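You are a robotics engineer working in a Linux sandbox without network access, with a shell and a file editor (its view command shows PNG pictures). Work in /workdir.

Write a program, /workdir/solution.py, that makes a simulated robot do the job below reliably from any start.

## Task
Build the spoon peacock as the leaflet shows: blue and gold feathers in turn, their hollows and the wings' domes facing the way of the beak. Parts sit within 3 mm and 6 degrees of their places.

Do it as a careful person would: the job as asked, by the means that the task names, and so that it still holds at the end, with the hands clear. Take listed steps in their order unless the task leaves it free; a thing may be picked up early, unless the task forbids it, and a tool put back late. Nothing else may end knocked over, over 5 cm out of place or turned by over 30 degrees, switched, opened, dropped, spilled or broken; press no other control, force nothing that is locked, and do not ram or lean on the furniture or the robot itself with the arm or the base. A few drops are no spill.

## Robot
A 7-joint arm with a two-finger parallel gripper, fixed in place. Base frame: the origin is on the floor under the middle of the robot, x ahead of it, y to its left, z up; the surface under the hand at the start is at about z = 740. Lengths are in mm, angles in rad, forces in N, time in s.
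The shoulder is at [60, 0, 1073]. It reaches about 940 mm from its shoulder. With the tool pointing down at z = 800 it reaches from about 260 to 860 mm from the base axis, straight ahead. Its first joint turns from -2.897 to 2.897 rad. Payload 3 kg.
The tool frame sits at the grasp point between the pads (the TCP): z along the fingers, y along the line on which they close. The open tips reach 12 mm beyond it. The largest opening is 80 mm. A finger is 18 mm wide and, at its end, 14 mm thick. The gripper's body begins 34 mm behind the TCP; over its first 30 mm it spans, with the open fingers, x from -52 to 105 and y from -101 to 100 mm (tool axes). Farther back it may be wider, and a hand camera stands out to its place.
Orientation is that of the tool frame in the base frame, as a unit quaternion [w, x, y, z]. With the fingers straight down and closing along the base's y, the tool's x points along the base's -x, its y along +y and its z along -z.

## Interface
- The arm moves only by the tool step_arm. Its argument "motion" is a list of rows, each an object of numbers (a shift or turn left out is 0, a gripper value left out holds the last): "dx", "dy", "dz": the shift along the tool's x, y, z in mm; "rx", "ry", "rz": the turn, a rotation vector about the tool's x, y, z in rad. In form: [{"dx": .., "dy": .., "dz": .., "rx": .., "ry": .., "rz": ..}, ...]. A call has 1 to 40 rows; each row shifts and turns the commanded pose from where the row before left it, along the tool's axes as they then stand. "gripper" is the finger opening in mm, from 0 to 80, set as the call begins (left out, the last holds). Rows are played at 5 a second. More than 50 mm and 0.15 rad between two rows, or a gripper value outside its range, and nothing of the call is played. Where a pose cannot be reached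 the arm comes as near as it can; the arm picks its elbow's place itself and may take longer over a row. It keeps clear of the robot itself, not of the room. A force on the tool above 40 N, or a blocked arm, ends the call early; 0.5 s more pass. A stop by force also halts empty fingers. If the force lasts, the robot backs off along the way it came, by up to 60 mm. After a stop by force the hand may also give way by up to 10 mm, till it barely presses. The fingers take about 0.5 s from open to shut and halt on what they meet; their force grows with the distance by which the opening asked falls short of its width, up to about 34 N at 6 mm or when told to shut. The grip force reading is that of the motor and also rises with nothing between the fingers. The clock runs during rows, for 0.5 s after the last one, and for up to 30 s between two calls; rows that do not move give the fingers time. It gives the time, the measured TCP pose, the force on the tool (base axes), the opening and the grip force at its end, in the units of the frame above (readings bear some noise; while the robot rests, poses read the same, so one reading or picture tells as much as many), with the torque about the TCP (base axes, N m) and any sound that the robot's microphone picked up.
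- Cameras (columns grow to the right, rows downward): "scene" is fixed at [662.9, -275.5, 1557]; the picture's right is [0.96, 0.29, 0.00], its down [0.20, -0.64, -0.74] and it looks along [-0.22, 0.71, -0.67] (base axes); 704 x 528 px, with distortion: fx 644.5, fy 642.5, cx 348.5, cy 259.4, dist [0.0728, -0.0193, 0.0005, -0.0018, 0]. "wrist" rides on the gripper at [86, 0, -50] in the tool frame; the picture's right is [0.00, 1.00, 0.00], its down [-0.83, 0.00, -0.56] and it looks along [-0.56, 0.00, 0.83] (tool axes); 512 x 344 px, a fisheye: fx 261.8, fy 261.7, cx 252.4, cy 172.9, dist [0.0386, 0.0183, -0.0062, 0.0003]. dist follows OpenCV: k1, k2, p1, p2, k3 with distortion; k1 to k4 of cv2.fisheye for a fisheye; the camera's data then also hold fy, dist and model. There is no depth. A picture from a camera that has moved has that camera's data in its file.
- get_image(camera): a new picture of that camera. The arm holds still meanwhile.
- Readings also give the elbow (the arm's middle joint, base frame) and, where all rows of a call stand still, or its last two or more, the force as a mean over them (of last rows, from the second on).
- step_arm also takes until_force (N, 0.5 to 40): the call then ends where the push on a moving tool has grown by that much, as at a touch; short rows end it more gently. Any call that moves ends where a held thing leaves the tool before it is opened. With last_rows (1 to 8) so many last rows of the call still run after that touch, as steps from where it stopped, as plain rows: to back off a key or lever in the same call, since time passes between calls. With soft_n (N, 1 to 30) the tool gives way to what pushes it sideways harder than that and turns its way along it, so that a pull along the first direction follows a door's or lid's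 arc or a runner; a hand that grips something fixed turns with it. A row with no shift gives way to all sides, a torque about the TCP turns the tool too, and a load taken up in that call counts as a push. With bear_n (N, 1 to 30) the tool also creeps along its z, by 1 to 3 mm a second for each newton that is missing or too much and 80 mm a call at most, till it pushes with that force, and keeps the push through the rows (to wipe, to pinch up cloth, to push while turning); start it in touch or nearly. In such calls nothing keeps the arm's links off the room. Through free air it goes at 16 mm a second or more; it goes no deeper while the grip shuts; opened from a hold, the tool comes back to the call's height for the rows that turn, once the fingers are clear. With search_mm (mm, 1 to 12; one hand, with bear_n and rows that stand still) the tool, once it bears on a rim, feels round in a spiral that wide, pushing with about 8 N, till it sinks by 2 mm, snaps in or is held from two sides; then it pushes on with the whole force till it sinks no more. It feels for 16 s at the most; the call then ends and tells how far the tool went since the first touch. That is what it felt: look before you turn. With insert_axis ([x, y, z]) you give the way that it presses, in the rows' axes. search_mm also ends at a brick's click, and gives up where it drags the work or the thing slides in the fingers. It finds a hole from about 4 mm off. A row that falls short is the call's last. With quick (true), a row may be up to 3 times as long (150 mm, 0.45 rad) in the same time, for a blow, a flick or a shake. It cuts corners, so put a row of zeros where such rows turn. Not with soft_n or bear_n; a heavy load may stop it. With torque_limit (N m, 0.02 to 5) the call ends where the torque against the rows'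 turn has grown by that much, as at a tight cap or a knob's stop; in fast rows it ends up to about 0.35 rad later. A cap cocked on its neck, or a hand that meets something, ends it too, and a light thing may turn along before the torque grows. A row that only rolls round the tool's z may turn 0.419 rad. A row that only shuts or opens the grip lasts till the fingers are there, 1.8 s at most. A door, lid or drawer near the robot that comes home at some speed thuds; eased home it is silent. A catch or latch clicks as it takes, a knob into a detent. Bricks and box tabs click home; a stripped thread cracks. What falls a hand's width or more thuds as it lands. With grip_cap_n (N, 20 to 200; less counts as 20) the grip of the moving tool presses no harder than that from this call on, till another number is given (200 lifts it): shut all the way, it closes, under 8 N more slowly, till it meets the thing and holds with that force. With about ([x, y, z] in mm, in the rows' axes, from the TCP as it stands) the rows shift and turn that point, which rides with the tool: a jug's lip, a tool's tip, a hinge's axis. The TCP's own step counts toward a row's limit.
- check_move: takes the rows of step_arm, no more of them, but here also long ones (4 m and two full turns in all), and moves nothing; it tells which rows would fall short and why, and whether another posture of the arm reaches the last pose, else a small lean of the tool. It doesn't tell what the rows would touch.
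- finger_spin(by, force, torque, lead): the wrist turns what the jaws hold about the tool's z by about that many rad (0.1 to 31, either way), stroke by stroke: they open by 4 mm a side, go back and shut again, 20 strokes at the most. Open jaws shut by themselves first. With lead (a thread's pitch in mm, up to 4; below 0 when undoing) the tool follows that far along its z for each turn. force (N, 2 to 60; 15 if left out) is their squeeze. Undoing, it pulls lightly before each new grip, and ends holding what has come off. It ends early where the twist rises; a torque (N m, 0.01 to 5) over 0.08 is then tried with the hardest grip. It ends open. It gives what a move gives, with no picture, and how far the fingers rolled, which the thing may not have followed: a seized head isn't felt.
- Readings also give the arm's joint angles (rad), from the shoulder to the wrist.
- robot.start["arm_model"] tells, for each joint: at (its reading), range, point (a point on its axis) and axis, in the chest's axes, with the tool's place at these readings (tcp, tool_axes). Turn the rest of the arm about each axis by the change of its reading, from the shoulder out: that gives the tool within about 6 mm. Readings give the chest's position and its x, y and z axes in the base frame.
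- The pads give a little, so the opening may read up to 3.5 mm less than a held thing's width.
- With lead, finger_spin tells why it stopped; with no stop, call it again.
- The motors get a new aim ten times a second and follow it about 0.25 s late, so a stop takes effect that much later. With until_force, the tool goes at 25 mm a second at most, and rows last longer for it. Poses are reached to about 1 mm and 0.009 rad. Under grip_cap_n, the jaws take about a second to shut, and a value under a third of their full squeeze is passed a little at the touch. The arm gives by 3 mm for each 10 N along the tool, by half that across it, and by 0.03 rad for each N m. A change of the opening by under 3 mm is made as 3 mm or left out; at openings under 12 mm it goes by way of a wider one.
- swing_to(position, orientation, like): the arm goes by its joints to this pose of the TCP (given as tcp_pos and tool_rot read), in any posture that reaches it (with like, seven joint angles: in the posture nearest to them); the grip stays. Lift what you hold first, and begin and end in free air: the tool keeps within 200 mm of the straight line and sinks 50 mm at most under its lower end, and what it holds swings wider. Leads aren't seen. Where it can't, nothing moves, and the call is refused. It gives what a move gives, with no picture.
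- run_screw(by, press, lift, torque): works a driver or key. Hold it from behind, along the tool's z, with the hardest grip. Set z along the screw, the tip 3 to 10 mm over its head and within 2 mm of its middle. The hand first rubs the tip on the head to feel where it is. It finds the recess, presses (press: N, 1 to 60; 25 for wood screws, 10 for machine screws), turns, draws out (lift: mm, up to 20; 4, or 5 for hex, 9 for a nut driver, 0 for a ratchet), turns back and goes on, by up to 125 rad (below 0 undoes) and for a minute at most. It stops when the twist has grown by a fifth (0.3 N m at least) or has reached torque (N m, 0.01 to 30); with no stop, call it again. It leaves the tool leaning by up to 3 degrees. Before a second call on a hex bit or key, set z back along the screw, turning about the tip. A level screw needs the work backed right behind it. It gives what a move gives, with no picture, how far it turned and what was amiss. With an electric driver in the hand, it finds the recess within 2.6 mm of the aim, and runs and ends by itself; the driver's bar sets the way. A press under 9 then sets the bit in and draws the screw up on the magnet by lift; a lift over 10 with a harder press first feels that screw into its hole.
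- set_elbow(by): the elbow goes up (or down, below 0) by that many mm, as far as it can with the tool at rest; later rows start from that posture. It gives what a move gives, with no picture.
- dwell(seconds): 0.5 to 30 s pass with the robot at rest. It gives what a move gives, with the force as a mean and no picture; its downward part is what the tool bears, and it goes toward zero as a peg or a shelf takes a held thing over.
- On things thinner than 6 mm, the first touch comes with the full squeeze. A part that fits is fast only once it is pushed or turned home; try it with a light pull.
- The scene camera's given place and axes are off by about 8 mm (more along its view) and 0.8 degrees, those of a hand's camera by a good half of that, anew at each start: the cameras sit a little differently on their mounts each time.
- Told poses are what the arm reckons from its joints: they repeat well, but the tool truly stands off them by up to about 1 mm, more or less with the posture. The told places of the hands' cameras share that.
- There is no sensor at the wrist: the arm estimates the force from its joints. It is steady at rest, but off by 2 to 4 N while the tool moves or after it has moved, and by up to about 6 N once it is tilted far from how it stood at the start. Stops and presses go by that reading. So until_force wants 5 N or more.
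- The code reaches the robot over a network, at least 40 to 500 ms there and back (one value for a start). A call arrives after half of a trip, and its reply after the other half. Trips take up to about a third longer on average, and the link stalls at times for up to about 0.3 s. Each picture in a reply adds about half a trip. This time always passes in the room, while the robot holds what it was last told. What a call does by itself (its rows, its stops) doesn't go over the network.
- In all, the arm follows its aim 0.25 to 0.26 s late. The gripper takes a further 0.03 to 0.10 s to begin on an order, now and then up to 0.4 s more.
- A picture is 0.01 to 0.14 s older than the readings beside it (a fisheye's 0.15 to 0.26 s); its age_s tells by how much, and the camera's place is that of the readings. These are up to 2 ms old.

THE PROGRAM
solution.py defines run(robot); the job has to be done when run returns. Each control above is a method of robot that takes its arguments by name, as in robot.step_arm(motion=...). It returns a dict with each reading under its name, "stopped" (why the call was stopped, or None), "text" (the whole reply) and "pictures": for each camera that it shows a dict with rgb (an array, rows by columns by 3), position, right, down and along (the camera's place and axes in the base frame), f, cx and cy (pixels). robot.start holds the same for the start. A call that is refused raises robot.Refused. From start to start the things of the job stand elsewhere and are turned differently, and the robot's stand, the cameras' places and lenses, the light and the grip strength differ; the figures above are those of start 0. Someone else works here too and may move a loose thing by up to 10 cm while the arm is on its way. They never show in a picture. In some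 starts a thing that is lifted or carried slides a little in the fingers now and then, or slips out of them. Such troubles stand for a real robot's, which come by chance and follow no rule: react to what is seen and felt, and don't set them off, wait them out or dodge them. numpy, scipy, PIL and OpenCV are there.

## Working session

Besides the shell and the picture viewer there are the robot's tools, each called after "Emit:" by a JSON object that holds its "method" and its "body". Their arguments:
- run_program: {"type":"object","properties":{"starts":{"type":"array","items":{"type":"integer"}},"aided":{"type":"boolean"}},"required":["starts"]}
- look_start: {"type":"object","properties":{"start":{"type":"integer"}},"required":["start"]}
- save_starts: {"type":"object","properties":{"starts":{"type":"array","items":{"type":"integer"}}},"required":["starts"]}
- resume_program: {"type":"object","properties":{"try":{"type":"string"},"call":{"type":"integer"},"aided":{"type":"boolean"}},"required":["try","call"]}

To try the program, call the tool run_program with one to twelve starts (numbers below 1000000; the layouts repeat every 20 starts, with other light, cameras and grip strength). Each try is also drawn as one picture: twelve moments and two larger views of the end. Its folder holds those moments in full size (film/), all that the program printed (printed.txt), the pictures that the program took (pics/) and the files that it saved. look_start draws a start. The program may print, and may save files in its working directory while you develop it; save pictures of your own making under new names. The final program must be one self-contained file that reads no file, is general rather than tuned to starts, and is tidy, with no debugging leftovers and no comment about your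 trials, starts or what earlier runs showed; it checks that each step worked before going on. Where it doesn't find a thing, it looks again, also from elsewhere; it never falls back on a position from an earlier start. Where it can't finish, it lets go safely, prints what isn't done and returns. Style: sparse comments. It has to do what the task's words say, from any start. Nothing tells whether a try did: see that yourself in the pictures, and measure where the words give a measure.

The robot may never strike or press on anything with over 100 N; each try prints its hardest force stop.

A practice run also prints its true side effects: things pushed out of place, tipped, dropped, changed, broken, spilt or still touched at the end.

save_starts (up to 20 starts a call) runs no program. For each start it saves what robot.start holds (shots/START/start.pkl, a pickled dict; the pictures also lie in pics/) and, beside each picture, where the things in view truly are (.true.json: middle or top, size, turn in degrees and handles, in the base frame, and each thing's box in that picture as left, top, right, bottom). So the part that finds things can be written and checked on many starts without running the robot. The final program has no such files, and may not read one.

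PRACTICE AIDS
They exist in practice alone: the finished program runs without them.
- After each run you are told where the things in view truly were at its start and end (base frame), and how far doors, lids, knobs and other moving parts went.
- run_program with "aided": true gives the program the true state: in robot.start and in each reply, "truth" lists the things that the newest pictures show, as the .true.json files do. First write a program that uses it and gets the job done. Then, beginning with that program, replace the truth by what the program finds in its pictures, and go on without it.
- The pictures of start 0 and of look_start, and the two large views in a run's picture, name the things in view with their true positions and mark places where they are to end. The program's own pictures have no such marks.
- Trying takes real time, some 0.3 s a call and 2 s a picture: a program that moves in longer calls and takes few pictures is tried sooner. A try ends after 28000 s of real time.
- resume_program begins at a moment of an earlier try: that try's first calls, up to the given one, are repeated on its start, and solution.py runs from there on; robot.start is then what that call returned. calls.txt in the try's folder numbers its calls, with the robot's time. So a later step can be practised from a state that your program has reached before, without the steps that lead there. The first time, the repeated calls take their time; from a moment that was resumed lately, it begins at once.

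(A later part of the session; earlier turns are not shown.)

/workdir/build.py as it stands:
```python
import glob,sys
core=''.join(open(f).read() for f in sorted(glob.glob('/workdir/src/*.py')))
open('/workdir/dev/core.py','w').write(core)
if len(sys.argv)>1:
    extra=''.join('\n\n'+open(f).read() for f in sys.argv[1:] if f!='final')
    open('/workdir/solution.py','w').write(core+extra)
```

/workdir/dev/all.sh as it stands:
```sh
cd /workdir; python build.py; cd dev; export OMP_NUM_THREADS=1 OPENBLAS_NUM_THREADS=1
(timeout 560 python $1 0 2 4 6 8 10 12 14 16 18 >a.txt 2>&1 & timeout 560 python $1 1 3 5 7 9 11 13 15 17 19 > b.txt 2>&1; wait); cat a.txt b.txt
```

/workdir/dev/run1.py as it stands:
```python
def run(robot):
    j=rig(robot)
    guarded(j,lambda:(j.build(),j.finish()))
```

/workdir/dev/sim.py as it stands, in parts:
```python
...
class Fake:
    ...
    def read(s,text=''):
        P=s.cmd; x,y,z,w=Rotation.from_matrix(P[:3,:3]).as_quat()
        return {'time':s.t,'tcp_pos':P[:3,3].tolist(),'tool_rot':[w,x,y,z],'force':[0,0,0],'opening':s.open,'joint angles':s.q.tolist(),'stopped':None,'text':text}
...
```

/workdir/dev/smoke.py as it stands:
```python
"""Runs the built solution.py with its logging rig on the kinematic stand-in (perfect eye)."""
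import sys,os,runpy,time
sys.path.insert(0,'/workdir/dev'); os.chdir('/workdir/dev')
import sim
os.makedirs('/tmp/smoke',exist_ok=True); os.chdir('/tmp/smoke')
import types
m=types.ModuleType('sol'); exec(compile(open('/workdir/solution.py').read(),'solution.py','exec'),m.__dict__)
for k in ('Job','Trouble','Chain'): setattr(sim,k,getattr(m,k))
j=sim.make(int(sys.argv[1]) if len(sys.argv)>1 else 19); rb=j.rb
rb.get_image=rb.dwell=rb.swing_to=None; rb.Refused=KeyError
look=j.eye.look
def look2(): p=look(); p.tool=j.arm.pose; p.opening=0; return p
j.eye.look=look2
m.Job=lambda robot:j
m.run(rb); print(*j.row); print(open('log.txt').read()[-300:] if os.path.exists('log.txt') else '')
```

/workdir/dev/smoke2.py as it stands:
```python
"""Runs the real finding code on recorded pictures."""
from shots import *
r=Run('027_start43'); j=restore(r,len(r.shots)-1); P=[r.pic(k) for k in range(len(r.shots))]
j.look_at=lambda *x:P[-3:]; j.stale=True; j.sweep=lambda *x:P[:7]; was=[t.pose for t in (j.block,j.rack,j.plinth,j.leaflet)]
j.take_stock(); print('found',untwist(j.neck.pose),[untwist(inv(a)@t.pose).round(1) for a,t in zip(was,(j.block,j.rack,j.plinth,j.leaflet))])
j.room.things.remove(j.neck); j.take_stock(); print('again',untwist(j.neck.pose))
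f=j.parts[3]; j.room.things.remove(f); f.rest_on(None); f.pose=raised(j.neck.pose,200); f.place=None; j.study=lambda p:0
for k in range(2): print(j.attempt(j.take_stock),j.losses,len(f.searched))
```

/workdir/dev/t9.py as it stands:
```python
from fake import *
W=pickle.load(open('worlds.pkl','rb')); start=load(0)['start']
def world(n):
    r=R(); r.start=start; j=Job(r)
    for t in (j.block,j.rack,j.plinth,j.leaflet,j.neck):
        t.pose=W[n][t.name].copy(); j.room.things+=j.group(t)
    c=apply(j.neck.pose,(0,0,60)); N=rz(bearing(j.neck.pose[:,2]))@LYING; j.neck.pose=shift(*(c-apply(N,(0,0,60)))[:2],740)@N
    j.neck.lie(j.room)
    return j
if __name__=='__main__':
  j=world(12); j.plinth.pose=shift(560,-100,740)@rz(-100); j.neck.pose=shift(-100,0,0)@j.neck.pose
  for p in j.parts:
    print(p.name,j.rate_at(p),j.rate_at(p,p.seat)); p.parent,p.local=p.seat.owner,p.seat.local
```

```bash
cd /workdir && ls && wc -l src/*.py
```

```text
build.py
dev
pics
runs
shots
solution.py
src
src_029
src_030
src_032
start0
v
   111 src/a_geometry.py
   167 src/b_shapes.py
   344 src/c_arm.py
   209 src/d_eye.py
   146 src/e_survey.py
   161 src/f_parts.py
   298 src/g_job.py
   294 src/h_plan.py
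   362 src/i_handle.py
  2092 total
```

```bash
cd /workdir && python build.py dev/dbg.py dev/run1.py && python build.py && (time python dev/smoke.py) 2>&1 | tail -15 && cd dev && (time python smoke2.py) 2>&1 | tail -15
```

```text
The peacock is built.
seated 15 real 21 pictures 171
pl fa0 fe0 fe0 fe0 fe0 fe0 fe0 fe0 tu1 tu4 bo2 wi0 wi2 ne6>r ne1 cr0
.]
 754.6 c319    fit [168, 169, 170] plinth 0.90 [ 0.  0.  0.  0.  0. -0.] body 0.90 [0. 0. 0. 0. 0. 0.] neck 0.90 [0. 0. 0. 0. 0. 0.]
 754.6 c319    fit [168, 169, 170] plinth 0.90 [ 0.  0.  0.  0.  0. -0.] body 0.90 [0. 0. 0. 0. 0. 0.] neck 0.90 [0. 0. 0. 0. 0. 0.] crest 0.90 [0. 0. 0. 0. 0. 0.]


real	0m22.495s
user	0m23.535s
sys	0m0.122s
found [731.32 348.13 743.97  83.77  59.9  -94.9 ] [array([ 0.2,  0.1, -0.3,  0. , -0. ,  0. ]), array([ 0.7, -0.5, -0.2, -0. ,  0. , -0. ]), array([ 0. ,  0.1, -0.2,  0. , -0. , -0.1]), array([ 0.5, -1.4,  0.1, -0.2,  0.1,  0. ])]
again [731.38 348.02 743.93  83.74  60.13 -95.17]
the gold feather was not found
False 1 5
the gold feather was not found
False 2 11

real	1m24.513s
user	2m14.379s
sys	0m0.519s
```

```bash
cd /workdir && (time bash dev/all.sh sim.py) 2>&1 | tail -50; awk 'length>120' src/*.py | wc -l; awk '{ if (length>m) m=length } END {print m}' src/*.py
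```

```text
0 seated 15 r569 mv45 t797 c334 p176 cpu24 gap 7.7 tube | pl fa0 fe0 fe0 fe0 fe0 fe0 fe0 fe0 tu1 tu1 bo0 wi0 wi2 ne5>T ne6>r ne0 cr0
2 seated 15 r588 mv20 t811 c337 p176 cpu30 gap 1.6 neck | pl ne6>T fa0 fe0 fe0 fe0 fe1 fe0 fe0 fe0 tu4 tu4 bo2 wi2 wi2 ne6>r ne1 cr3
4 seated 15 r689 mv0 t760 c320 p171 cpu19 gap 11.3 tube | pl fa0 fe0 fe0 fe0 fe0 fe0 fe0 fe0 tu4 tu4 bo0 wi2 wi2 ne6>r ne1 cr0
6 seated 15 r698 mv0 t753 c325 p171 cpu18 gap 11.2 tube | pl fa0 fe0 fe0 fe0 fe0 fe0 fe0 fe2 tu0 tu8 bo0 wi0 wi0 ne6>r ne1 cr0
8 seated 15 r734 mv20 t760 c323 p171 cpu34 gap 11.4 tube | pl fa0 fe0 fe0 fe0 fe0 fe0 fe1 fe0 tu4 tu4 bo0 wi0 wi0 ne6>r ne1 cr0
10 seated 15 r550 mv57 t882 c363 p189 cpu46 gap 11.3 tube | pl fa0 fe0 fe0 fe0 fe0 fe0 fe0 fe0 tu6 tu8 bo2 wi1 !no clear way was found@reach! wi4>r wi0 wi4>r wi0 ne6>r ne1 cr4
12 seated 15 r479 mv85 t814 c341 p176 cpu36 gap 5.5 neck | pl ne11>T fa0 fe0 fe0 fe0 fe0 fe1 fe0 fe0 tu0 tu0 bo2 wi2 wi0 ne6>r ne3 cr0
14 seated 15 r573 mv40 t825 c344 p176 cpu27 gap 2.7 blue feather | pl fa0 fe0 fe0 fe0 fe0 fe0 fe0 fe0 tu1 tu4 bo2 wi0 wi0 ne8>T ne6>r ne3 cr0
16 seated 15 r683 mv60 t875 c357 p185 cpu28 gap 3.6 blue feather | pl fa3 fe0 fe0 fe0 fe1 fe0 fe0>b fe3 fe0 tu4 tu4 bo0 wi0 wi2 ne7>T ne6>b ne0 cr0
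18 seated 15 r599 mv102 t823 c342 p180 cpu25 gap 11.4 tube | pl fa0 fe0 fe0 fe0 fe0 fe0 fe0 fe0 tu4 tu4 bo2 wi4>r wi0 wi2 ne6>r ne1 cr0
1 seated 15 r579 mv0 t807 c338 p176 cpu21 gap 10.8 neck | pl fa0 fe4 fe4 fe0 fe0 fe0 fe0 fe0 tu4 tu4 bo0 wi0 wi0 ne10>T ne6>r ne0 cr0
3 seated 15 r628 mv0 t810 c338 p176 cpu22 gap 6.8 neck | pl ne7>T fa0 fe0 fe0 fe0 fe2 fe0 fe0 fe0 tu1 tu4 bo2 wi0 wi2 ne6>r ne1 cr0
5 seated 15 r598 mv0 t823 c339 p176 cpu25 gap 8.0 tube | pl fa0 fe0 fe4 fe0 fe0 fe0 fe4 fe0 tu1 tu1 bo2 wi0 wi0 ne9>T ne6>r ne1 cr0
7 seated 15 r667 mv40 t788 c321 p171 cpu41 gap 6.6 body | pl fa4 fe0 fe0 fe0 fe0 fe0 fe0 fe0 tu1 tu8 bo0 wi0 wi0 ne6>r ne1 cr0
9 seated 15 r634 mv0 t767 c310 p169 cpu37 gap 8.0 tube | fa0 fe2 fe2 fe5 fe0 fe0 fe2 fe4 tu0 tu1 bo0 wi0 wi0 ne6>r ne0 cr0
11 seated 15 r596 mv0 t758 c320 p171 cpu18 gap 8.0 tube | pl fa0 fe0 fe0 fe0 fe0 fe0 fe0 fe0 tu1 tu1 bo2 wi0 wi0 ne6>r ne1 cr0
13 seated 15 r549 mv45 t829 c340 p176 cpu25 gap 8.1 tube | pl fa0 fe0 fe0 fe0 fe0 fe0 fe1 fe0 tu1 tu1 bo2 wi0 wi0 ne8>T ne6>b ne4 cr0
15 seated 15 r583 mv28 t867 c354 p181 cpu28 gap 3.3 neck | pl ne5>T fa1 fe0 fe0 fe0 fe0 fe0 fe0 fe0 tu0 tu1 bo0 wi0 wi0 ne11>T ne6>r ne1 cr0
17 seated 15 r692 mv0 t843 c354 p181 cpu28 gap 11.3 neck | pl ne9>T fa0 fe0 fe0 fe0 fe0 fe0 fe0 fe0 tu4 tu4 bo0 wi2 wi0 ne8>T ne6>r ne1 cr0
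19 seated 15 r646 mv28 t757 c320 p171 cpu20 gap 8.1 tube | pl fa0 fe0 fe0 fe0 fe0 fe0 fe0 fe0 tu1 tu4 bo2 wi0 wi2 ne6>r ne1 cr0

real	4m58.831s
user	9m29.696s
sys	0m0.849s
22
129
```

```bash
cd /workdir && python build.py final && cp -r src src_033 && python -c "
import ast,sys
s=open('solution.py').read(); ast.parse(s); print(len(s.splitlines()), len(s))
import solution; print(solution.run)
" && grep -n "open(\|pickle\|print(" solution.py | head -30
```

```text
2092 110169
<function run at 0x7f7562caf420>
2041:            print(slip)
2047:            print(trouble)
2082:        print("Not in place: " + ", ".join(missing) if missing else "The peacock is built.")
2090:        print("a call was refused:", refusal)
```

Emit:
{"method": "run_program", "body": {"starts": [212,213,214,215,216,217,218,219,220,221,222,223]}}

```text
start 212: the program ran to its end; ended at 988 s after 537 calls; force stops 1, the hardest at 52 N; side effects: none; picture: runs/033_start212/film.png
truly, at the start (base frame, mm): peacock plinth middle [415.0, -124.0, 780.0], turned -59.0 degrees; tail fan middle [528.0, -427.0, 803.0], turned -80.0 degrees; blue feather middle [596.0, 206.0, 812.0], turned -96.0 degrees; gold feather middle [514.0, 189.0, 812.0], turned -96.0 degrees; blue feather middle [591.0, 156.0, 812.0], turned -96.0 degrees; gold feather middle [509.0, 140.0, 812.0], turned -96.0 degrees; blue feather middle [586.0, 106.0, 812.0], turned -96.0 degrees; gold feather middle [504.0, 90.0, 812.0], turned -96.0 degrees; blue feather middle [580.0, 56.0, 812.0], turned -96.0 degrees; leg tube middle [459.0, -413.0, 777.0], turned -80.0 degrees; leg tube middle [468.0, -463.0, 777.0], turned -80.0 degrees; peacock body middle [489.0, -322.0, 795.0], turned -80.0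 degrees; wing middle [364.0, -334.0, 785.0], turned -80.0 degrees; wing middle [373.0, -388.0, 785.0], turned -80.0 degrees; peacock neck middle [547.0, -187.0, 747.0], turned 44.0 degrees; crest middle [387.0, -437.0, 769.0], turned -80.0 degrees
truly, at the end (base frame, mm): peacock plinth middle [477.0, -64.0, 780.0], turned -121.0 degrees; tail fan middle [509.0, -84.0, 821.0], turned -122.0 degrees; blue feather middle [556.0, -14.0, 865.0], turned -121.0 degrees; gold feather middle [544.0, -32.0, 888.0], turned -122.0 degrees; blue feather middle [467.0, -157.0, 865.0], turned -122.0 degrees; gold feather middle [480.0, -140.0, 888.0], turned -122.0 degrees; blue feather middle [530.0, -56.0, 904.0], turned -122.0 degrees; gold feather middle [514.0, -87.0, 910.0], turned -122.0 degrees; blue feather middle [493.0, -115.0, 904.0], turned -122.0 degrees; leg tube middle [457.0, -66.0, 785.0], turned -119.0 degrees; peacock body middle [462.0, -56.0, 837.0], turned -121.0 degrees; wing middle [493.0, -18.0, 881.0], turned -123.0 degrees; wing middle [442.0, -99.0, 880.0], turned -119.0 degrees; peacock neck middle [430.0, -36.0, 904.0], turned -121.0 degrees; crest middle [433.0, -36.0, 969.0], turned -121.0 degrees; parts block middle [451.0, -395.0, 765.0], turned -80.0 degrees
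Not in place: crest

start 213: the program ran to its end; ended at 1072 s after 597 calls; force stops 0; side effects: none; picture: runs/033_start213/film.png
truly, at the start (base frame, mm): peacock plinth middle [417.0, 340.0, 780.0], turned -91.0 degrees; tail fan middle [731.0, 221.0, 803.0], turned -49.0 degrees; blue feather middle [342.0, 688.0, 812.0], turned -61.0 degrees; gold feather middle [285.0, 627.0, 812.0], turned -61.0 degrees; blue feather middle [367.0, 644.0, 812.0], turned -61.0 degrees; gold feather middle [309.0, 583.0, 812.0], turned -61.0 degrees; blue feather middle [391.0, 601.0, 812.0], turned -61.0 degrees; gold feather middle [334.0, 540.0, 812.0], turned -61.0 degrees; blue feather middle [416.0, 557.0, 812.0], turned -61.0 degrees; leg tube middle [666.0, 196.0, 777.0], turned -49.0 degrees; leg tube middle [699.0, 159.0, 777.0], turned -49.0 degrees; peacock body middle [643.0, 290.0, 795.0], turned -49.0 degrees; wing middle [543.0, 214.0, 785.0], turned -49.0 degrees; wing middle [579.0, 173.0, 785.0], turned -49.0 degrees; peacock neck middle [482.0, 79.0, 747.0], turned 5.0 degrees; crest middle [616.0, 139.0, 769.0], turned -49.0 degrees
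truly, at the end (base frame, mm): peacock plinth middle [398.0, 382.0, 780.0], turned -54.0 degrees; tail fan middle [429.0, 404.0, 821.0], turned -54.0 degrees; blue feather middle [382.0, 474.0, 865.0], turned -54.0 degrees; gold feather middle [395.0, 456.0, 889.0], turned -54.0 degrees; blue feather middle [480.0, 336.0, 865.0], turned -54.0 degrees; gold feather middle [468.0, 354.0, 888.0], turned -54.0 degrees; blue feather middle [411.0, 433.0, 904.0], turned -54.0 degrees; gold feather middle [430.0, 408.0, 910.0], turned -54.0 degrees; blue feather middle [452.0, 377.0, 904.0], turned -54.0 degrees; leg tube middle [392.0, 363.0, 785.0], turned -53.0 degrees; peacock body middle [385.0, 372.0, 837.0], turned -54.0 degrees; wing middle [361.0, 414.0, 880.0], turned -56.0 degrees; wing middle [417.0, 336.0, 880.0], turned -52.0 degrees; peacock neck middle [354.0, 350.0, 904.0], turned -54.0 degrees; crest middle [356.0, 351.0, 969.0], turned -54.0 degrees
the tube slipped out of the fingers
The peacock is built.

start 214: the program ran to its end; ended at 1484 s after 734 calls; force stops 1, the hardest at 40 N; side effects: none; picture: runs/033_start214/film.png
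truly, at the start (base frame, mm): peacock plinth middle [407.0, 440.0, 780.0], turned 133.0 degrees; tail fan middle [730.0, 368.0, 803.0], turned -39.0 degrees; blue feather middle [231.0, 716.0, 812.0], turned -36.0 degrees; gold feather middle [205.0, 637.0, 812.0], turned -36.0 degrees; blue feather middle [272.0, 687.0, 812.0], turned -36.0 degrees; gold feather middle [245.0, 608.0, 812.0], turned -36.0 degrees; blue feather middle [312.0, 658.0, 812.0], turned -36.0 degrees; gold feather middle [285.0, 578.0, 812.0], turned -36.0 degrees; blue feather middle [353.0, 628.0, 812.0], turned -36.0 degrees; leg tube middle [670.0, 333.0, 777.0], turned -39.0 degrees; leg tube middle [709.0, 302.0, 777.0], turned -39.0 degrees; peacock body middle [632.0, 422.0, 795.0], turned -39.0 degrees; wing middle [546.0, 330.0, 785.0], turned -39.0 degrees; wing middle [589.0, 296.0, 785.0], turned -39.0 degrees; peacock neck middle [614.0, 134.0, 747.0], turned 110.0 degrees; crest middle [630.0, 268.0, 769.0], turned -39.0 degrees
truly, at the end (base frame, mm): peacock plinth middle [396.0, 467.0, 780.0], turned -48.0 degrees; tail fan middle [425.0, 493.0, 821.0], turned -49.0 degrees; blue feather middle [371.0, 558.0, 865.0], turned -48.0 degrees; gold feather middle [386.0, 543.0, 888.0], turned -49.0 degrees; blue feather middle [482.0, 431.0, 865.0], turned -49.0 degrees; gold feather middle [468.0, 447.0, 889.0], turned -49.0 degrees; blue feather middle [404.0, 522.0, 904.0], turned -49.0 degrees; gold feather middle [429.0, 496.0, 910.0], turned -49.0 degrees; blue feather middle [450.0, 469.0, 904.0], turned -49.0 degrees; leg tube middle [392.0, 448.0, 785.0], turned -48.0 degrees; peacock body middle [384.0, 456.0, 837.0], turned -48.0 degrees; wing middle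 [356.0, 496.0, 880.0], turned -51.0 degrees; wing middle [420.0, 424.0, 880.0], turned -46.0 degrees; peacock neck middle [355.0, 431.0, 904.0], turned -48.0 degrees; crest middle [358.0, 434.0, 969.0], turned -48.0 degrees
the plinth is not where it was
the plinth is not where it was
the plinth is not where it was
the gold feather seems to have slid in the fingers
the gold feather seems to have slid in the fingers
the gold feather seems to have slid in the fingers
The peacock is built.

start 215: the program ran to its end; ended at 967 s after 565 calls; force stops 0; side effects: none; picture: runs/033_start215/film.png
truly, at the start (base frame, mm): peacock plinth middle [507.0, 300.0, 780.0], turned -90.0 degrees; tail fan middle [845.0, 178.0, 803.0], turned -39.0 degrees; blue feather middle [340.0, 553.0, 812.0], turned -75.0 degrees; gold feather middle [269.0, 509.0, 812.0], turned -75.0 degrees; blue feather middle [353.0, 505.0, 812.0], turned -75.0 degrees; gold feather middle [282.0, 461.0, 812.0], turned -75.0 degrees; blue feather middle [365.0, 457.0, 812.0], turned -75.0 degrees; gold feather middle [294.0, 412.0, 812.0], turned -75.0 degrees; blue feather middle [378.0, 408.0, 812.0], turned -75.0 degrees; leg tube middle [785.0, 143.0, 777.0], turned -39.0 degrees; leg tube middle [824.0, 111.0, 777.0], turned -39.0 degrees; peacock body middle [747.0, 231.0, 795.0], turned -39.0 degrees; wing middle [661.0, 140.0, 785.0], turned -39.0 degrees; wing middle [703.0, 106.0, 785.0], turned -39.0 degrees; peacock neck middle [591.0, 306.0, 747.0], turned 6.0 degrees; crest middle [745.0, 78.0, 769.0], turned -39.0 degrees
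truly, at the end (base frame, mm): peacock plinth middle [469.0, 300.0, 780.0], turned -81.0 degrees; tail fan middle [506.0, 306.0, 821.0], turned -81.0 degrees; blue feather middle [495.0, 390.0, 865.0], turned -81.0 degrees; gold feather middle [498.0, 369.0, 888.0], turned -81.0 degrees; blue feather middle [522.0, 223.0, 865.0], turned -81.0 degrees; gold feather middle [519.0, 245.0, 888.0], turned -81.0 degrees; blue feather middle [503.0, 341.0, 904.0], turned -81.0 degrees; gold feather middle [511.0, 307.0, 910.0], turned -81.0 degrees; blue feather middle [515.0, 272.0, 904.0], turned -81.0 degrees; leg tube middle [455.0, 285.0, 785.0], turned -81.0 degrees; peacock body middle [452.0, 297.0, 837.0], turned -81.0 degrees; wing middle [450.0, 345.0, 880.0], turned -83.0 degrees; wing middle [465.0, 251.0, 880.0], turned -79.0 degrees; peacock neck middle [414.0, 291.0, 904.0], turned -81.0 degrees; crest middle [418.0, 292.0, 969.0], turned -80.0 degrees; feather block middle [315.0, 469.0, 750.0], turned -75.0 degrees
The peacock is built.

start 216: the program ran to its end; ended at 1160 s after 645 calls; force stops 0; side effects: none; picture: runs/033_start216/film.png
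truly, at the start (base frame, mm): peacock plinth middle [582.0, 441.0, 780.0], turned -163.0 degrees; tail fan middle [831.0, 282.0, 803.0], turned -39.0 degrees; blue feather middle [348.0, 727.0, 812.0], turned -23.0 degrees; gold feather middle [339.0, 644.0, 812.0], turned -23.0 degrees; blue feather middle [394.0, 707.0, 812.0], turned -23.0 degrees; gold feather middle [385.0, 624.0, 812.0], turned -23.0 degrees; blue feather middle [440.0, 687.0, 812.0], turned -23.0 degrees; gold feather middle [431.0, 604.0, 812.0], turned -23.0 degrees; blue feather middle [486.0, 668.0, 812.0], turned -23.0 degrees; leg tube middle [771.0, 248.0, 777.0], turned -39.0 degrees; leg tube middle [810.0, 216.0, 777.0], turned -39.0 degrees; peacock body middle [733.0, 336.0, 795.0], turned -39.0 degrees; wing middle [646.0, 245.0, 785.0], turned -39.0 degrees; wing middle [689.0, 210.0, 785.0], turned -39.0 degrees; peacock neck middle [556.0, 226.0, 747.0], turned 40.0 degrees; crest middle [731.0, 182.0, 769.0], turned -39.0 degrees
truly, at the end (base frame, mm): peacock plinth middle [483.0, 441.0, 780.0], turned -56.0 degrees; tail fan middle [515.0, 463.0, 821.0], turned -56.0 degrees; blue feather middle [470.0, 535.0, 865.0], turned -56.0 degrees; gold feather middle [482.0, 517.0, 888.0], turned -56.0 degrees; blue feather middle [565.0, 394.0, 865.0], turned -56.0 degrees; gold feather middle [553.0, 412.0, 888.0], turned -56.0 degrees; blue feather middle [498.0, 494.0, 904.0], turned -56.0 degrees; gold feather middle [519.0, 466.0, 910.0], turned -56.0 degrees; blue feather middle [536.0, 435.0, 904.0], turned -56.0 degrees; leg tube middle [463.0, 442.0, 785.0], turned -56.0 degrees; leg tube middle [477.0, 422.0, 785.0], turned -58.0 degrees; peacock body middle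 [469.0, 432.0, 837.0], turned -56.0 degrees; wing middle [447.0, 474.0, 880.0], turned -58.0 degrees; wing middle [500.0, 395.0, 880.0], turned -53.0 degrees; peacock neck middle [438.0, 410.0, 904.0], turned -56.0 degrees; crest middle [440.0, 412.0, 969.0], turned -56.0 degrees
the blue feather seems to have slid in the fingers
the wing seems to have slid in the fingers
the neck slipped out of the fingers
the neck seems to have slid in the fingers
The peacock is built.

start 217: the program ran to its end; ended at 1219 s after 721 calls; force stops 1, the hardest at 40 N; side effects: none; picture: runs/033_start217/film.png
truly, at the start (base frame, mm): peacock plinth middle [578.0, 380.0, 780.0], turned 128.0 degrees; tail fan middle [789.0, 152.0, 803.0], turned -53.0 degrees; blue feather middle [330.0, 596.0, 812.0], turned -54.0 degrees; gold feather middle [280.0, 528.0, 812.0], turned -54.0 degrees; blue feather middle [359.0, 556.0, 812.0], turned -54.0 degrees; gold feather middle [310.0, 488.0, 812.0], turned -54.0 degrees; blue feather middle [389.0, 515.0, 812.0], turned -54.0 degrees; gold feather middle [339.0, 448.0, 812.0], turned -54.0 degrees; blue feather middle [419.0, 475.0, 812.0], turned -54.0 degrees; leg tube middle [722.0, 132.0, 777.0], turned -53.0 degrees; leg tube middle [753.0, 93.0, 777.0], turned -53.0 degrees; peacock body middle [706.0, 227.0, 795.0], turned -53.0 degrees; wing middle [601.0, 159.0, 785.0], turned -53.0 degrees; wing middle [634.0, 115.0, 785.0], turned -53.0 degrees; peacock neck middle [785.0, 331.0, 747.0], turned -70.0 degrees; crest middle [668.0, 78.0, 769.0], turned -53.0 degrees
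truly, at the end (base frame, mm): peacock plinth middle [483.0, 347.0, 780.0], turned -79.0 degrees; tail fan middle [521.0, 355.0, 821.0], turned -79.0 degrees; blue feather middle [507.0, 438.0, 865.0], turned -78.0 degrees; gold feather middle [512.0, 417.0, 888.0], turned -78.0 degrees; blue feather middle [540.0, 272.0, 865.0], turned -79.0 degrees; gold feather middle [535.0, 293.0, 888.0], turned -79.0 degrees; blue feather middle [516.0, 389.0, 904.0], turned -79.0 degrees; gold feather middle [526.0, 355.0, 910.0], turned -79.0 degrees; blue feather middle [530.0, 321.0, 904.0], turned -79.0 degrees; leg tube middle [470.0, 332.0, 785.0], turned -79.0 degrees; peacock body middle [467.0, 344.0, 837.0], turned -79.0 degrees; wing middle [463.0, 391.0, 880.0], turned -81.0 degrees; wing middle [482.0, 298.0, 880.0], turned -76.0 degrees; peacock neck middle [430.0, 336.0, 904.0], turned -79.0 degrees; crest middle [434.0, 337.0, 969.0], turned -79.0 degrees
the plinth is not where it was
the plinth is not where it was
the plinth is not where it was
the plinth is not where it was
the wing did not go in
The peacock is built.

start 218: the program ran to its end; ended at 1727 s after 934 calls; force stops 1, the hardest at 44 N; side effects: none; picture: runs/033_start218/film.png
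truly, at the start (base frame, mm): peacock plinth middle [492.0, 111.0, 780.0], turned -2.0 degrees; tail fan middle [661.0, -192.0, 803.0], turned -87.0 degrees; blue feather middle [474.0, 372.0, 812.0], turned -93.0 degrees; gold feather middle [392.0, 351.0, 812.0], turned -93.0 degrees; blue feather middle [471.0, 322.0, 812.0], turned -93.0 degrees; gold feather middle [389.0, 301.0, 812.0], turned -93.0 degrees; blue feather middle [468.0, 272.0, 812.0], turned -93.0 degrees; gold feather middle [387.0, 251.0, 812.0], turned -93.0 degrees; blue feather middle [465.0, 222.0, 812.0], turned -93.0 degrees; leg tube middle [595.0, -171.0, 777.0], turned -87.0 degrees; leg tube middle [598.0, -221.0, 777.0], turned -87.0 degrees; peacock body middle [635.0, -83.0, 795.0], turned -87.0 degrees; wing middle [509.0, -81.0, 785.0], turned -87.0 degrees; wing middle [512.0, -136.0, 785.0], turned -87.0 degrees; peacock neck middle [399.0, -241.0, 747.0], turned 133.0 degrees; crest middle [520.0, -185.0, 769.0], turned -87.0 degrees
truly, at the end (base frame, mm): peacock plinth middle [537.0, 75.0, 780.0], turned -88.0 degrees; tail fan middle [576.0, 76.0, 821.0], turned -89.0 degrees; blue feather middle [576.0, 160.0, 865.0], turned -89.0 degrees; gold feather middle [577.0, 138.0, 889.0], turned -89.0 degrees; blue feather middle [581.0, -9.0, 865.0], turned -89.0 degrees; gold feather middle [580.0, 13.0, 888.0], turned -89.0 degrees; blue feather middle [578.0, 110.0, 904.0], turned -89.0 degrees; gold feather middle [581.0, 76.0, 910.0], turned -89.0 degrees; blue feather middle [580.0, 41.0, 904.0], turned -89.0 degrees; leg tube middle [521.0, 87.0, 785.0], turned -88.0 degrees; leg tube middle [522.0, 62.0, 785.0], turned -89.0 degrees; peacock body middle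 [521.0, 74.0, 837.0], turned -88.0 degrees; wing middle [525.0, 122.0, 880.0], turned -91.0 degrees; wing middle [528.0, 27.0, 880.0], turned -86.0 degrees; peacock neck middle [483.0, 73.0, 904.0], turned -88.0 degrees; crest middle [485.0, 73.0, 969.0], turned -88.0 degrees
the wing did not go in
the wing seems to have slid in the fingers
the wing seems to have slid in the fingers
the wing slipped out of the fingers
the wing did not go in
the wing did not go in
the wing slipped out of the fingers
there is no room for the peacock
the wing did not go in
the neck did not go in
the neck slipped out of the fingers
The peacock is built.

start 219: the program ran to its end; ended at 912 s after 514 calls; force stops 0; side effects: none; picture: runs/033_start219/film.png
truly, at the start (base frame, mm): peacock plinth middle [467.0, 444.0, 780.0], turned 32.0 degrees; tail fan middle [670.0, 266.0, 803.0], turned -48.0 degrees; blue feather middle [261.0, 616.0, 812.0], turned -46.0 degrees; gold feather middle [221.0, 542.0, 812.0], turned -46.0 degrees; blue feather middle [296.0, 580.0, 812.0], turned -46.0 degrees; gold feather middle [256.0, 507.0, 812.0], turned -46.0 degrees; blue feather middle [331.0, 544.0, 812.0], turned -46.0 degrees; gold feather middle [291.0, 471.0, 812.0], turned -46.0 degrees; blue feather middle [366.0, 508.0, 812.0], turned -46.0 degrees; leg tube middle [605.0, 241.0, 777.0], turned -48.0 degrees; leg tube middle [639.0, 204.0, 777.0], turned -48.0 degrees; peacock body middle [581.0, 334.0, 795.0], turned -48.0 degrees; wing middle [482.0, 257.0, 785.0], turned -48.0 degrees; wing middle [519.0, 216.0, 785.0], turned -48.0 degrees; peacock neck middle [369.0, 280.0, 747.0], turned -145.0 degrees; crest middle [556.0, 182.0, 769.0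], turned -48.0 degrees
truly, at the end (base frame, mm): peacock plinth middle [488.0, 426.0, 780.0], turned -41.0 degrees; tail fan middle [514.0, 455.0, 821.0], turned -41.0 degrees; blue feather middle [451.0, 512.0, 865.0], turned -41.0 degrees; gold feather middle [468.0, 498.0, 888.0], turned -41.0 degrees; blue feather middle [579.0, 401.0, 865.0], turned -41.0 degrees; gold feather middle [563.0, 416.0, 888.0], turned -41.0 degrees; blue feather middle [489.0, 480.0, 904.0], turned -41.0 degrees; gold feather middle [516.0, 457.0, 910.0], turned -41.0 degrees; blue feather middle [542.0, 434.0, 904.0], turned -41.0 degrees; leg tube middle [469.0, 422.0, 785.0], turned -41.0 degrees; leg tube middle [487.0, 406.0, 785.0], turned -40.0 degrees; peacock body middle [478.0, 413.0, 837.0], turned -41.0 degrees; wing middle [445.0, 449.0, 880.0], turned -43.0 degrees; wing middle [517.0, 387.0, 880.0], turned -38.0 degrees; peacock neck middle [453.0, 385.0, 904.0], turned -41.0 degrees; crest middle [455.0, 386.0, 969.0], turned -41.0 degrees
The peacock is built.

start 220: the program ran to its end; ended at 987 s after 534 calls; force stops 0; side effects: none; picture: runs/033_start220/film.png
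truly, at the start (base frame, mm): peacock plinth middle [395.0, 388.0, 780.0], turned -53.0 degrees; tail fan middle [695.0, 269.0, 803.0], turned -45.0 degrees; blue feather middle [201.0, 720.0, 812.0], turned -41.0 degrees; gold feather middle [167.0, 643.0, 812.0], turned -41.0 degrees; blue feather middle [239.0, 687.0, 812.0], turned -41.0 degrees; gold feather middle [205.0, 610.0, 812.0], turned -41.0 degrees; blue feather middle [276.0, 654.0, 812.0], turned -41.0 degrees; gold feather middle [243.0, 577.0, 812.0], turned -41.0 degrees; blue feather middle [314.0, 621.0, 812.0], turned -41.0 degrees; leg tube middle [631.0, 242.0, 777.0], turned -45.0 degrees; leg tube middle [666.0, 206.0, 777.0], turned -45.0 degrees; peacock body middle [604.0, 334.0, 795.0], turned -45.0 degrees; wing middle [507.0, 253.0, 785.0], turned -45.0 degrees; wing middle [546.0, 214.0, 785.0], turned -45.0 degrees; peacock neck middle [812.0, 304.0, 747.0], turned 104.0 degrees; crest middle [584.0, 182.0, 769.0], turned -45.0 degrees
truly, at the end (base frame, mm): peacock plinth middle [374.0, 429.0, 780.0], turned -65.0 degrees; tail fan middle [409.0, 445.0, 821.0], turned -65.0 degrees; blue feather middle [376.0, 523.0, 866.0], turned -65.0 degrees; gold feather middle [385.0, 503.0, 889.0], turned -65.0 degrees; blue feather middle [448.0, 369.0, 864.0], turned -65.0 degrees; gold feather middle [438.0, 388.0, 888.0], turned -65.0 degrees; blue feather middle [397.0, 477.0, 904.0], turned -65.0 degrees; gold feather middle [414.0, 447.0, 910.0], turned -65.0 degrees; blue feather middle [427.0, 414.0, 904.0], turned -65.0 degrees; leg tube middle [365.0, 411.0, 785.0], turned -66.0 degrees; peacock body middle [359.0, 422.0, 837.0], turned -65.0 degrees; wing middle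 [344.0, 467.0, 880.0], turned -67.0 degrees; wing middle [384.0, 381.0, 880.0], turned -63.0 degrees; peacock neck middle [325.0, 407.0, 904.0], turned -65.0 degrees; crest middle [328.0, 409.0, 969.0], turned -67.0 degrees
The peacock is built.

start 221: the program ran to its end; ended at 1003 s after 525 calls; force stops 1, the hardest at 41 N; side effects: none; picture: runs/033_start221/film.png
truly, at the start (base frame, mm): peacock plinth middle [571.0, -95.0, 780.0], turned 28.0 degrees; tail fan middle [598.0, -373.0, 803.0], turned -88.0 degrees; blue feather middle [498.0, 217.0, 812.0], turned -60.0 degrees; gold feather middle [441.0, 156.0, 812.0], turned -60.0 degrees; blue feather middle [523.0, 174.0, 812.0], turned -60.0 degrees; gold feather middle [466.0, 112.0, 812.0], turned -60.0 degrees; blue feather middle [548.0, 131.0, 812.0], turned -60.0 degrees; gold feather middle [491.0, 69.0, 812.0], turned -60.0 degrees; blue feather middle [573.0, 87.0, 812.0], turned -60.0 degrees; leg tube middle [533.0, -350.0, 777.0], turned -88.0 degrees; leg tube middle [534.0, -400.0, 777.0], turned -88.0 degrees; peacock body middle [575.0, -264.0, 795.0], turned -88.0 degrees; wing middle [450.0, -258.0, 785.0], turned -88.0 degrees; wing middle [451.0, -313.0, 785.0], turned -88.0 degrees; peacock neck middle [361.0, -124.0, 747.0], turned 123.0 degrees; crest middle [457.0, -363.0, 769.0], turned -88.0 degrees
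truly, at the end (base frame, mm): peacock plinth middle [573.0, -96.0, 780.0], turned -76.0 degrees; tail fan middle [610.0, -87.0, 821.0], turned -76.0 degrees; blue feather middle [591.0, -4.0, 865.0], turned -77.0 degrees; gold feather middle [597.0, -25.0, 888.0], turned -76.0 degrees; blue feather middle [632.0, -168.0, 865.0], turned -76.0 degrees; gold feather middle [626.0, -147.0, 888.0], turned -76.0 degrees; blue feather middle [603.0, -52.0, 904.0], turned -76.0 degrees; gold feather middle [614.0, -86.0, 910.0], turned -76.0 degrees; blue feather middle [620.0, -120.0, 904.0], turned -76.0 degrees; leg tube middle [554.0, -88.0, 785.0], turned -75.0 degrees; peacock body middle [557.0, -100.0, 837.0], turned -76.0 degrees; wing middle [550.0, -52.0, 880.0], turned -78.0 degrees; wing middle [573.0, -145.0, 880.0], turned -73.0 degrees; peacock neck middle [520.0, -109.0, 904.0], turned -76.0 degrees; crest middle [522.0, -108.0, 969.0], turned -76.0 degrees; feather block middle [496.0, 129.0, 750.0], turned -60.0 degrees
The peacock is built.

start 222: the program ran to its end; ended at 920 s after 536 calls; force stops 0; side effects: none; picture: runs/033_start222/film.png
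truly, at the start (base frame, mm): peacock plinth middle [586.0, 64.0, 780.0], turned -98.0 degrees; tail fan middle [568.0, -288.0, 803.0], turned -104.0 degrees; blue feather middle [661.0, 332.0, 812.0], turned -105.0 degrees; gold feather middle [577.0, 328.0, 812.0], turned -105.0 degrees; blue feather middle [648.0, 283.0, 812.0], turned -105.0 degrees; gold feather middle [564.0, 279.0, 812.0], turned -105.0 degrees; blue feather middle [635.0, 235.0, 812.0], turned -105.0 degrees; gold feather middle [552.0, 231.0, 812.0], turned -105.0 degrees; blue feather middle [623.0, 186.0, 812.0], turned -105.0 degrees; leg tube middle [511.0, -248.0, 777.0], turned -104.0 degrees; leg tube middle [499.0, -296.0, 777.0], turned -104.0 degrees; peacock body middle [576.0, -177.0, 795.0], turned -104.0 degrees; wing middle [457.0, -136.0, 785.0], turned -104.0 degrees; wing middle [443.0, -189.0, 785.0], turned -104.0 degrees; peacock neck middle [353.0, 14.0, 747.0], turned -83.0 degrees; crest middle [435.0, -239.0, 769.0], turned -104.0 degrees
truly, at the end (base frame, mm): peacock plinth middle [587.0, 42.0, 780.0], turned -66.0 degrees; tail fan middle [622.0, 58.0, 821.0], turned -66.0 degrees; blue feather middle [590.0, 135.0, 866.0], turned -66.0 degrees; gold feather middle [599.0, 115.0, 889.0], turned -66.0 degrees; blue feather middle [660.0, -19.0, 864.0], turned -66.0 degrees; gold feather middle [650.0, 0.0, 887.0], turned -66.0 degrees; blue feather middle [611.0, 90.0, 904.0], turned -66.0 degrees; gold feather middle [627.0, 54.0, 910.0], turned -66.0 degrees; blue feather middle [639.0, 26.0, 903.0], turned -66.0 degrees; leg tube middle [568.0, 47.0, 785.0], turned -65.0 degrees; peacock body middle [572.0, 35.0, 837.0], turned -66.0 degrees; wing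 middle [559.0, 82.0, 881.0], turned -67.0 degrees; wing middle [596.0, -6.0, 880.0], turned -63.0 degrees; peacock neck middle [537.0, 20.0, 904.0], turned -66.0 degrees; crest middle [539.0, 21.0, 969.0], turned -66.0 degrees
The peacock is built.

start 223: the program ran to its end; ended at 954 s after 538 calls; force stops 0; side effects: none; picture: runs/033_start223/film.png
truly, at the start (base frame, mm): peacock plinth middle [539.0, 323.0, 780.0], turned 156.0 degrees; tail fan middle [776.0, 90.0, 803.0], turned -48.0 degrees; blue feather middle [416.0, 631.0, 812.0], turned -72.0 degrees; gold feather middle [348.0, 582.0, 812.0], turned -72.0 degrees; blue feather middle [431.0, 583.0, 812.0], turned -72.0 degrees; gold feather middle [363.0, 535.0, 812.0], turned -72.0 degrees; blue feather middle [447.0, 535.0, 812.0], turned -72.0 degrees; gold feather middle [378.0, 487.0, 812.0], turned -72.0 degrees; blue feather middle [462.0, 488.0, 812.0], turned -72.0 degrees; leg tube middle [711.0, 64.0, 777.0], turned -48.0 degrees; leg tube middle [744.0, 27.0, 777.0], turned -48.0 degrees; peacock body middle [687.0, 158.0, 795.0], turned -48.0 degrees; wing middle [587.0, 81.0, 785.0], turned -48.0 degrees; wing middle [624.0, 40.0, 785.0], turned -48.0 degrees; peacock neck middle [699.0, 308.0, 747.0], turned 174.0 degrees; crest middle [662.0, 6.0, 769.0], turned -48.0 degrees
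truly, at the end (base frame, mm): peacock plinth middle [540.0, 325.0, 780.0], turned -51.0 degrees; tail fan middle [570.0, 349.0, 821.0], turned -51.0 degrees; blue feather middle [518.0, 416.0, 865.0], turned -51.0 degrees; gold feather middle [532.0, 399.0, 888.0], turned -51.0 degrees; blue feather middle [624.0, 284.0, 865.0], turned -51.0 degrees; gold feather middle [611.0, 301.0, 888.0], turned -51.0 degrees; blue feather middle [550.0, 378.0, 904.0], turned -51.0 degrees; gold feather middle [573.0, 351.0, 910.0], turned -51.0 degrees; blue feather middle [593.0, 323.0, 904.0], turned -51.0 degrees; leg tube middle [520.0, 324.0, 785.0], turned -49.0 degrees; leg tube middle [535.0, 305.0, 785.0], turned -51.0 degrees; peacock body middle [527.0, 314.0, 837.0], turned -51.0 degrees; wing middle [501.0, 355.0, 880.0], turned -53.0 degrees; wing middle [561.0, 281.0, 880.0], turned -49.0 degrees; peacock neck middle [498.0, 290.0, 904.0], turned -51.0 degrees; crest middle [500.0, 292.0, 969.0], turned -51.0 degrees
The peacock is built.
```

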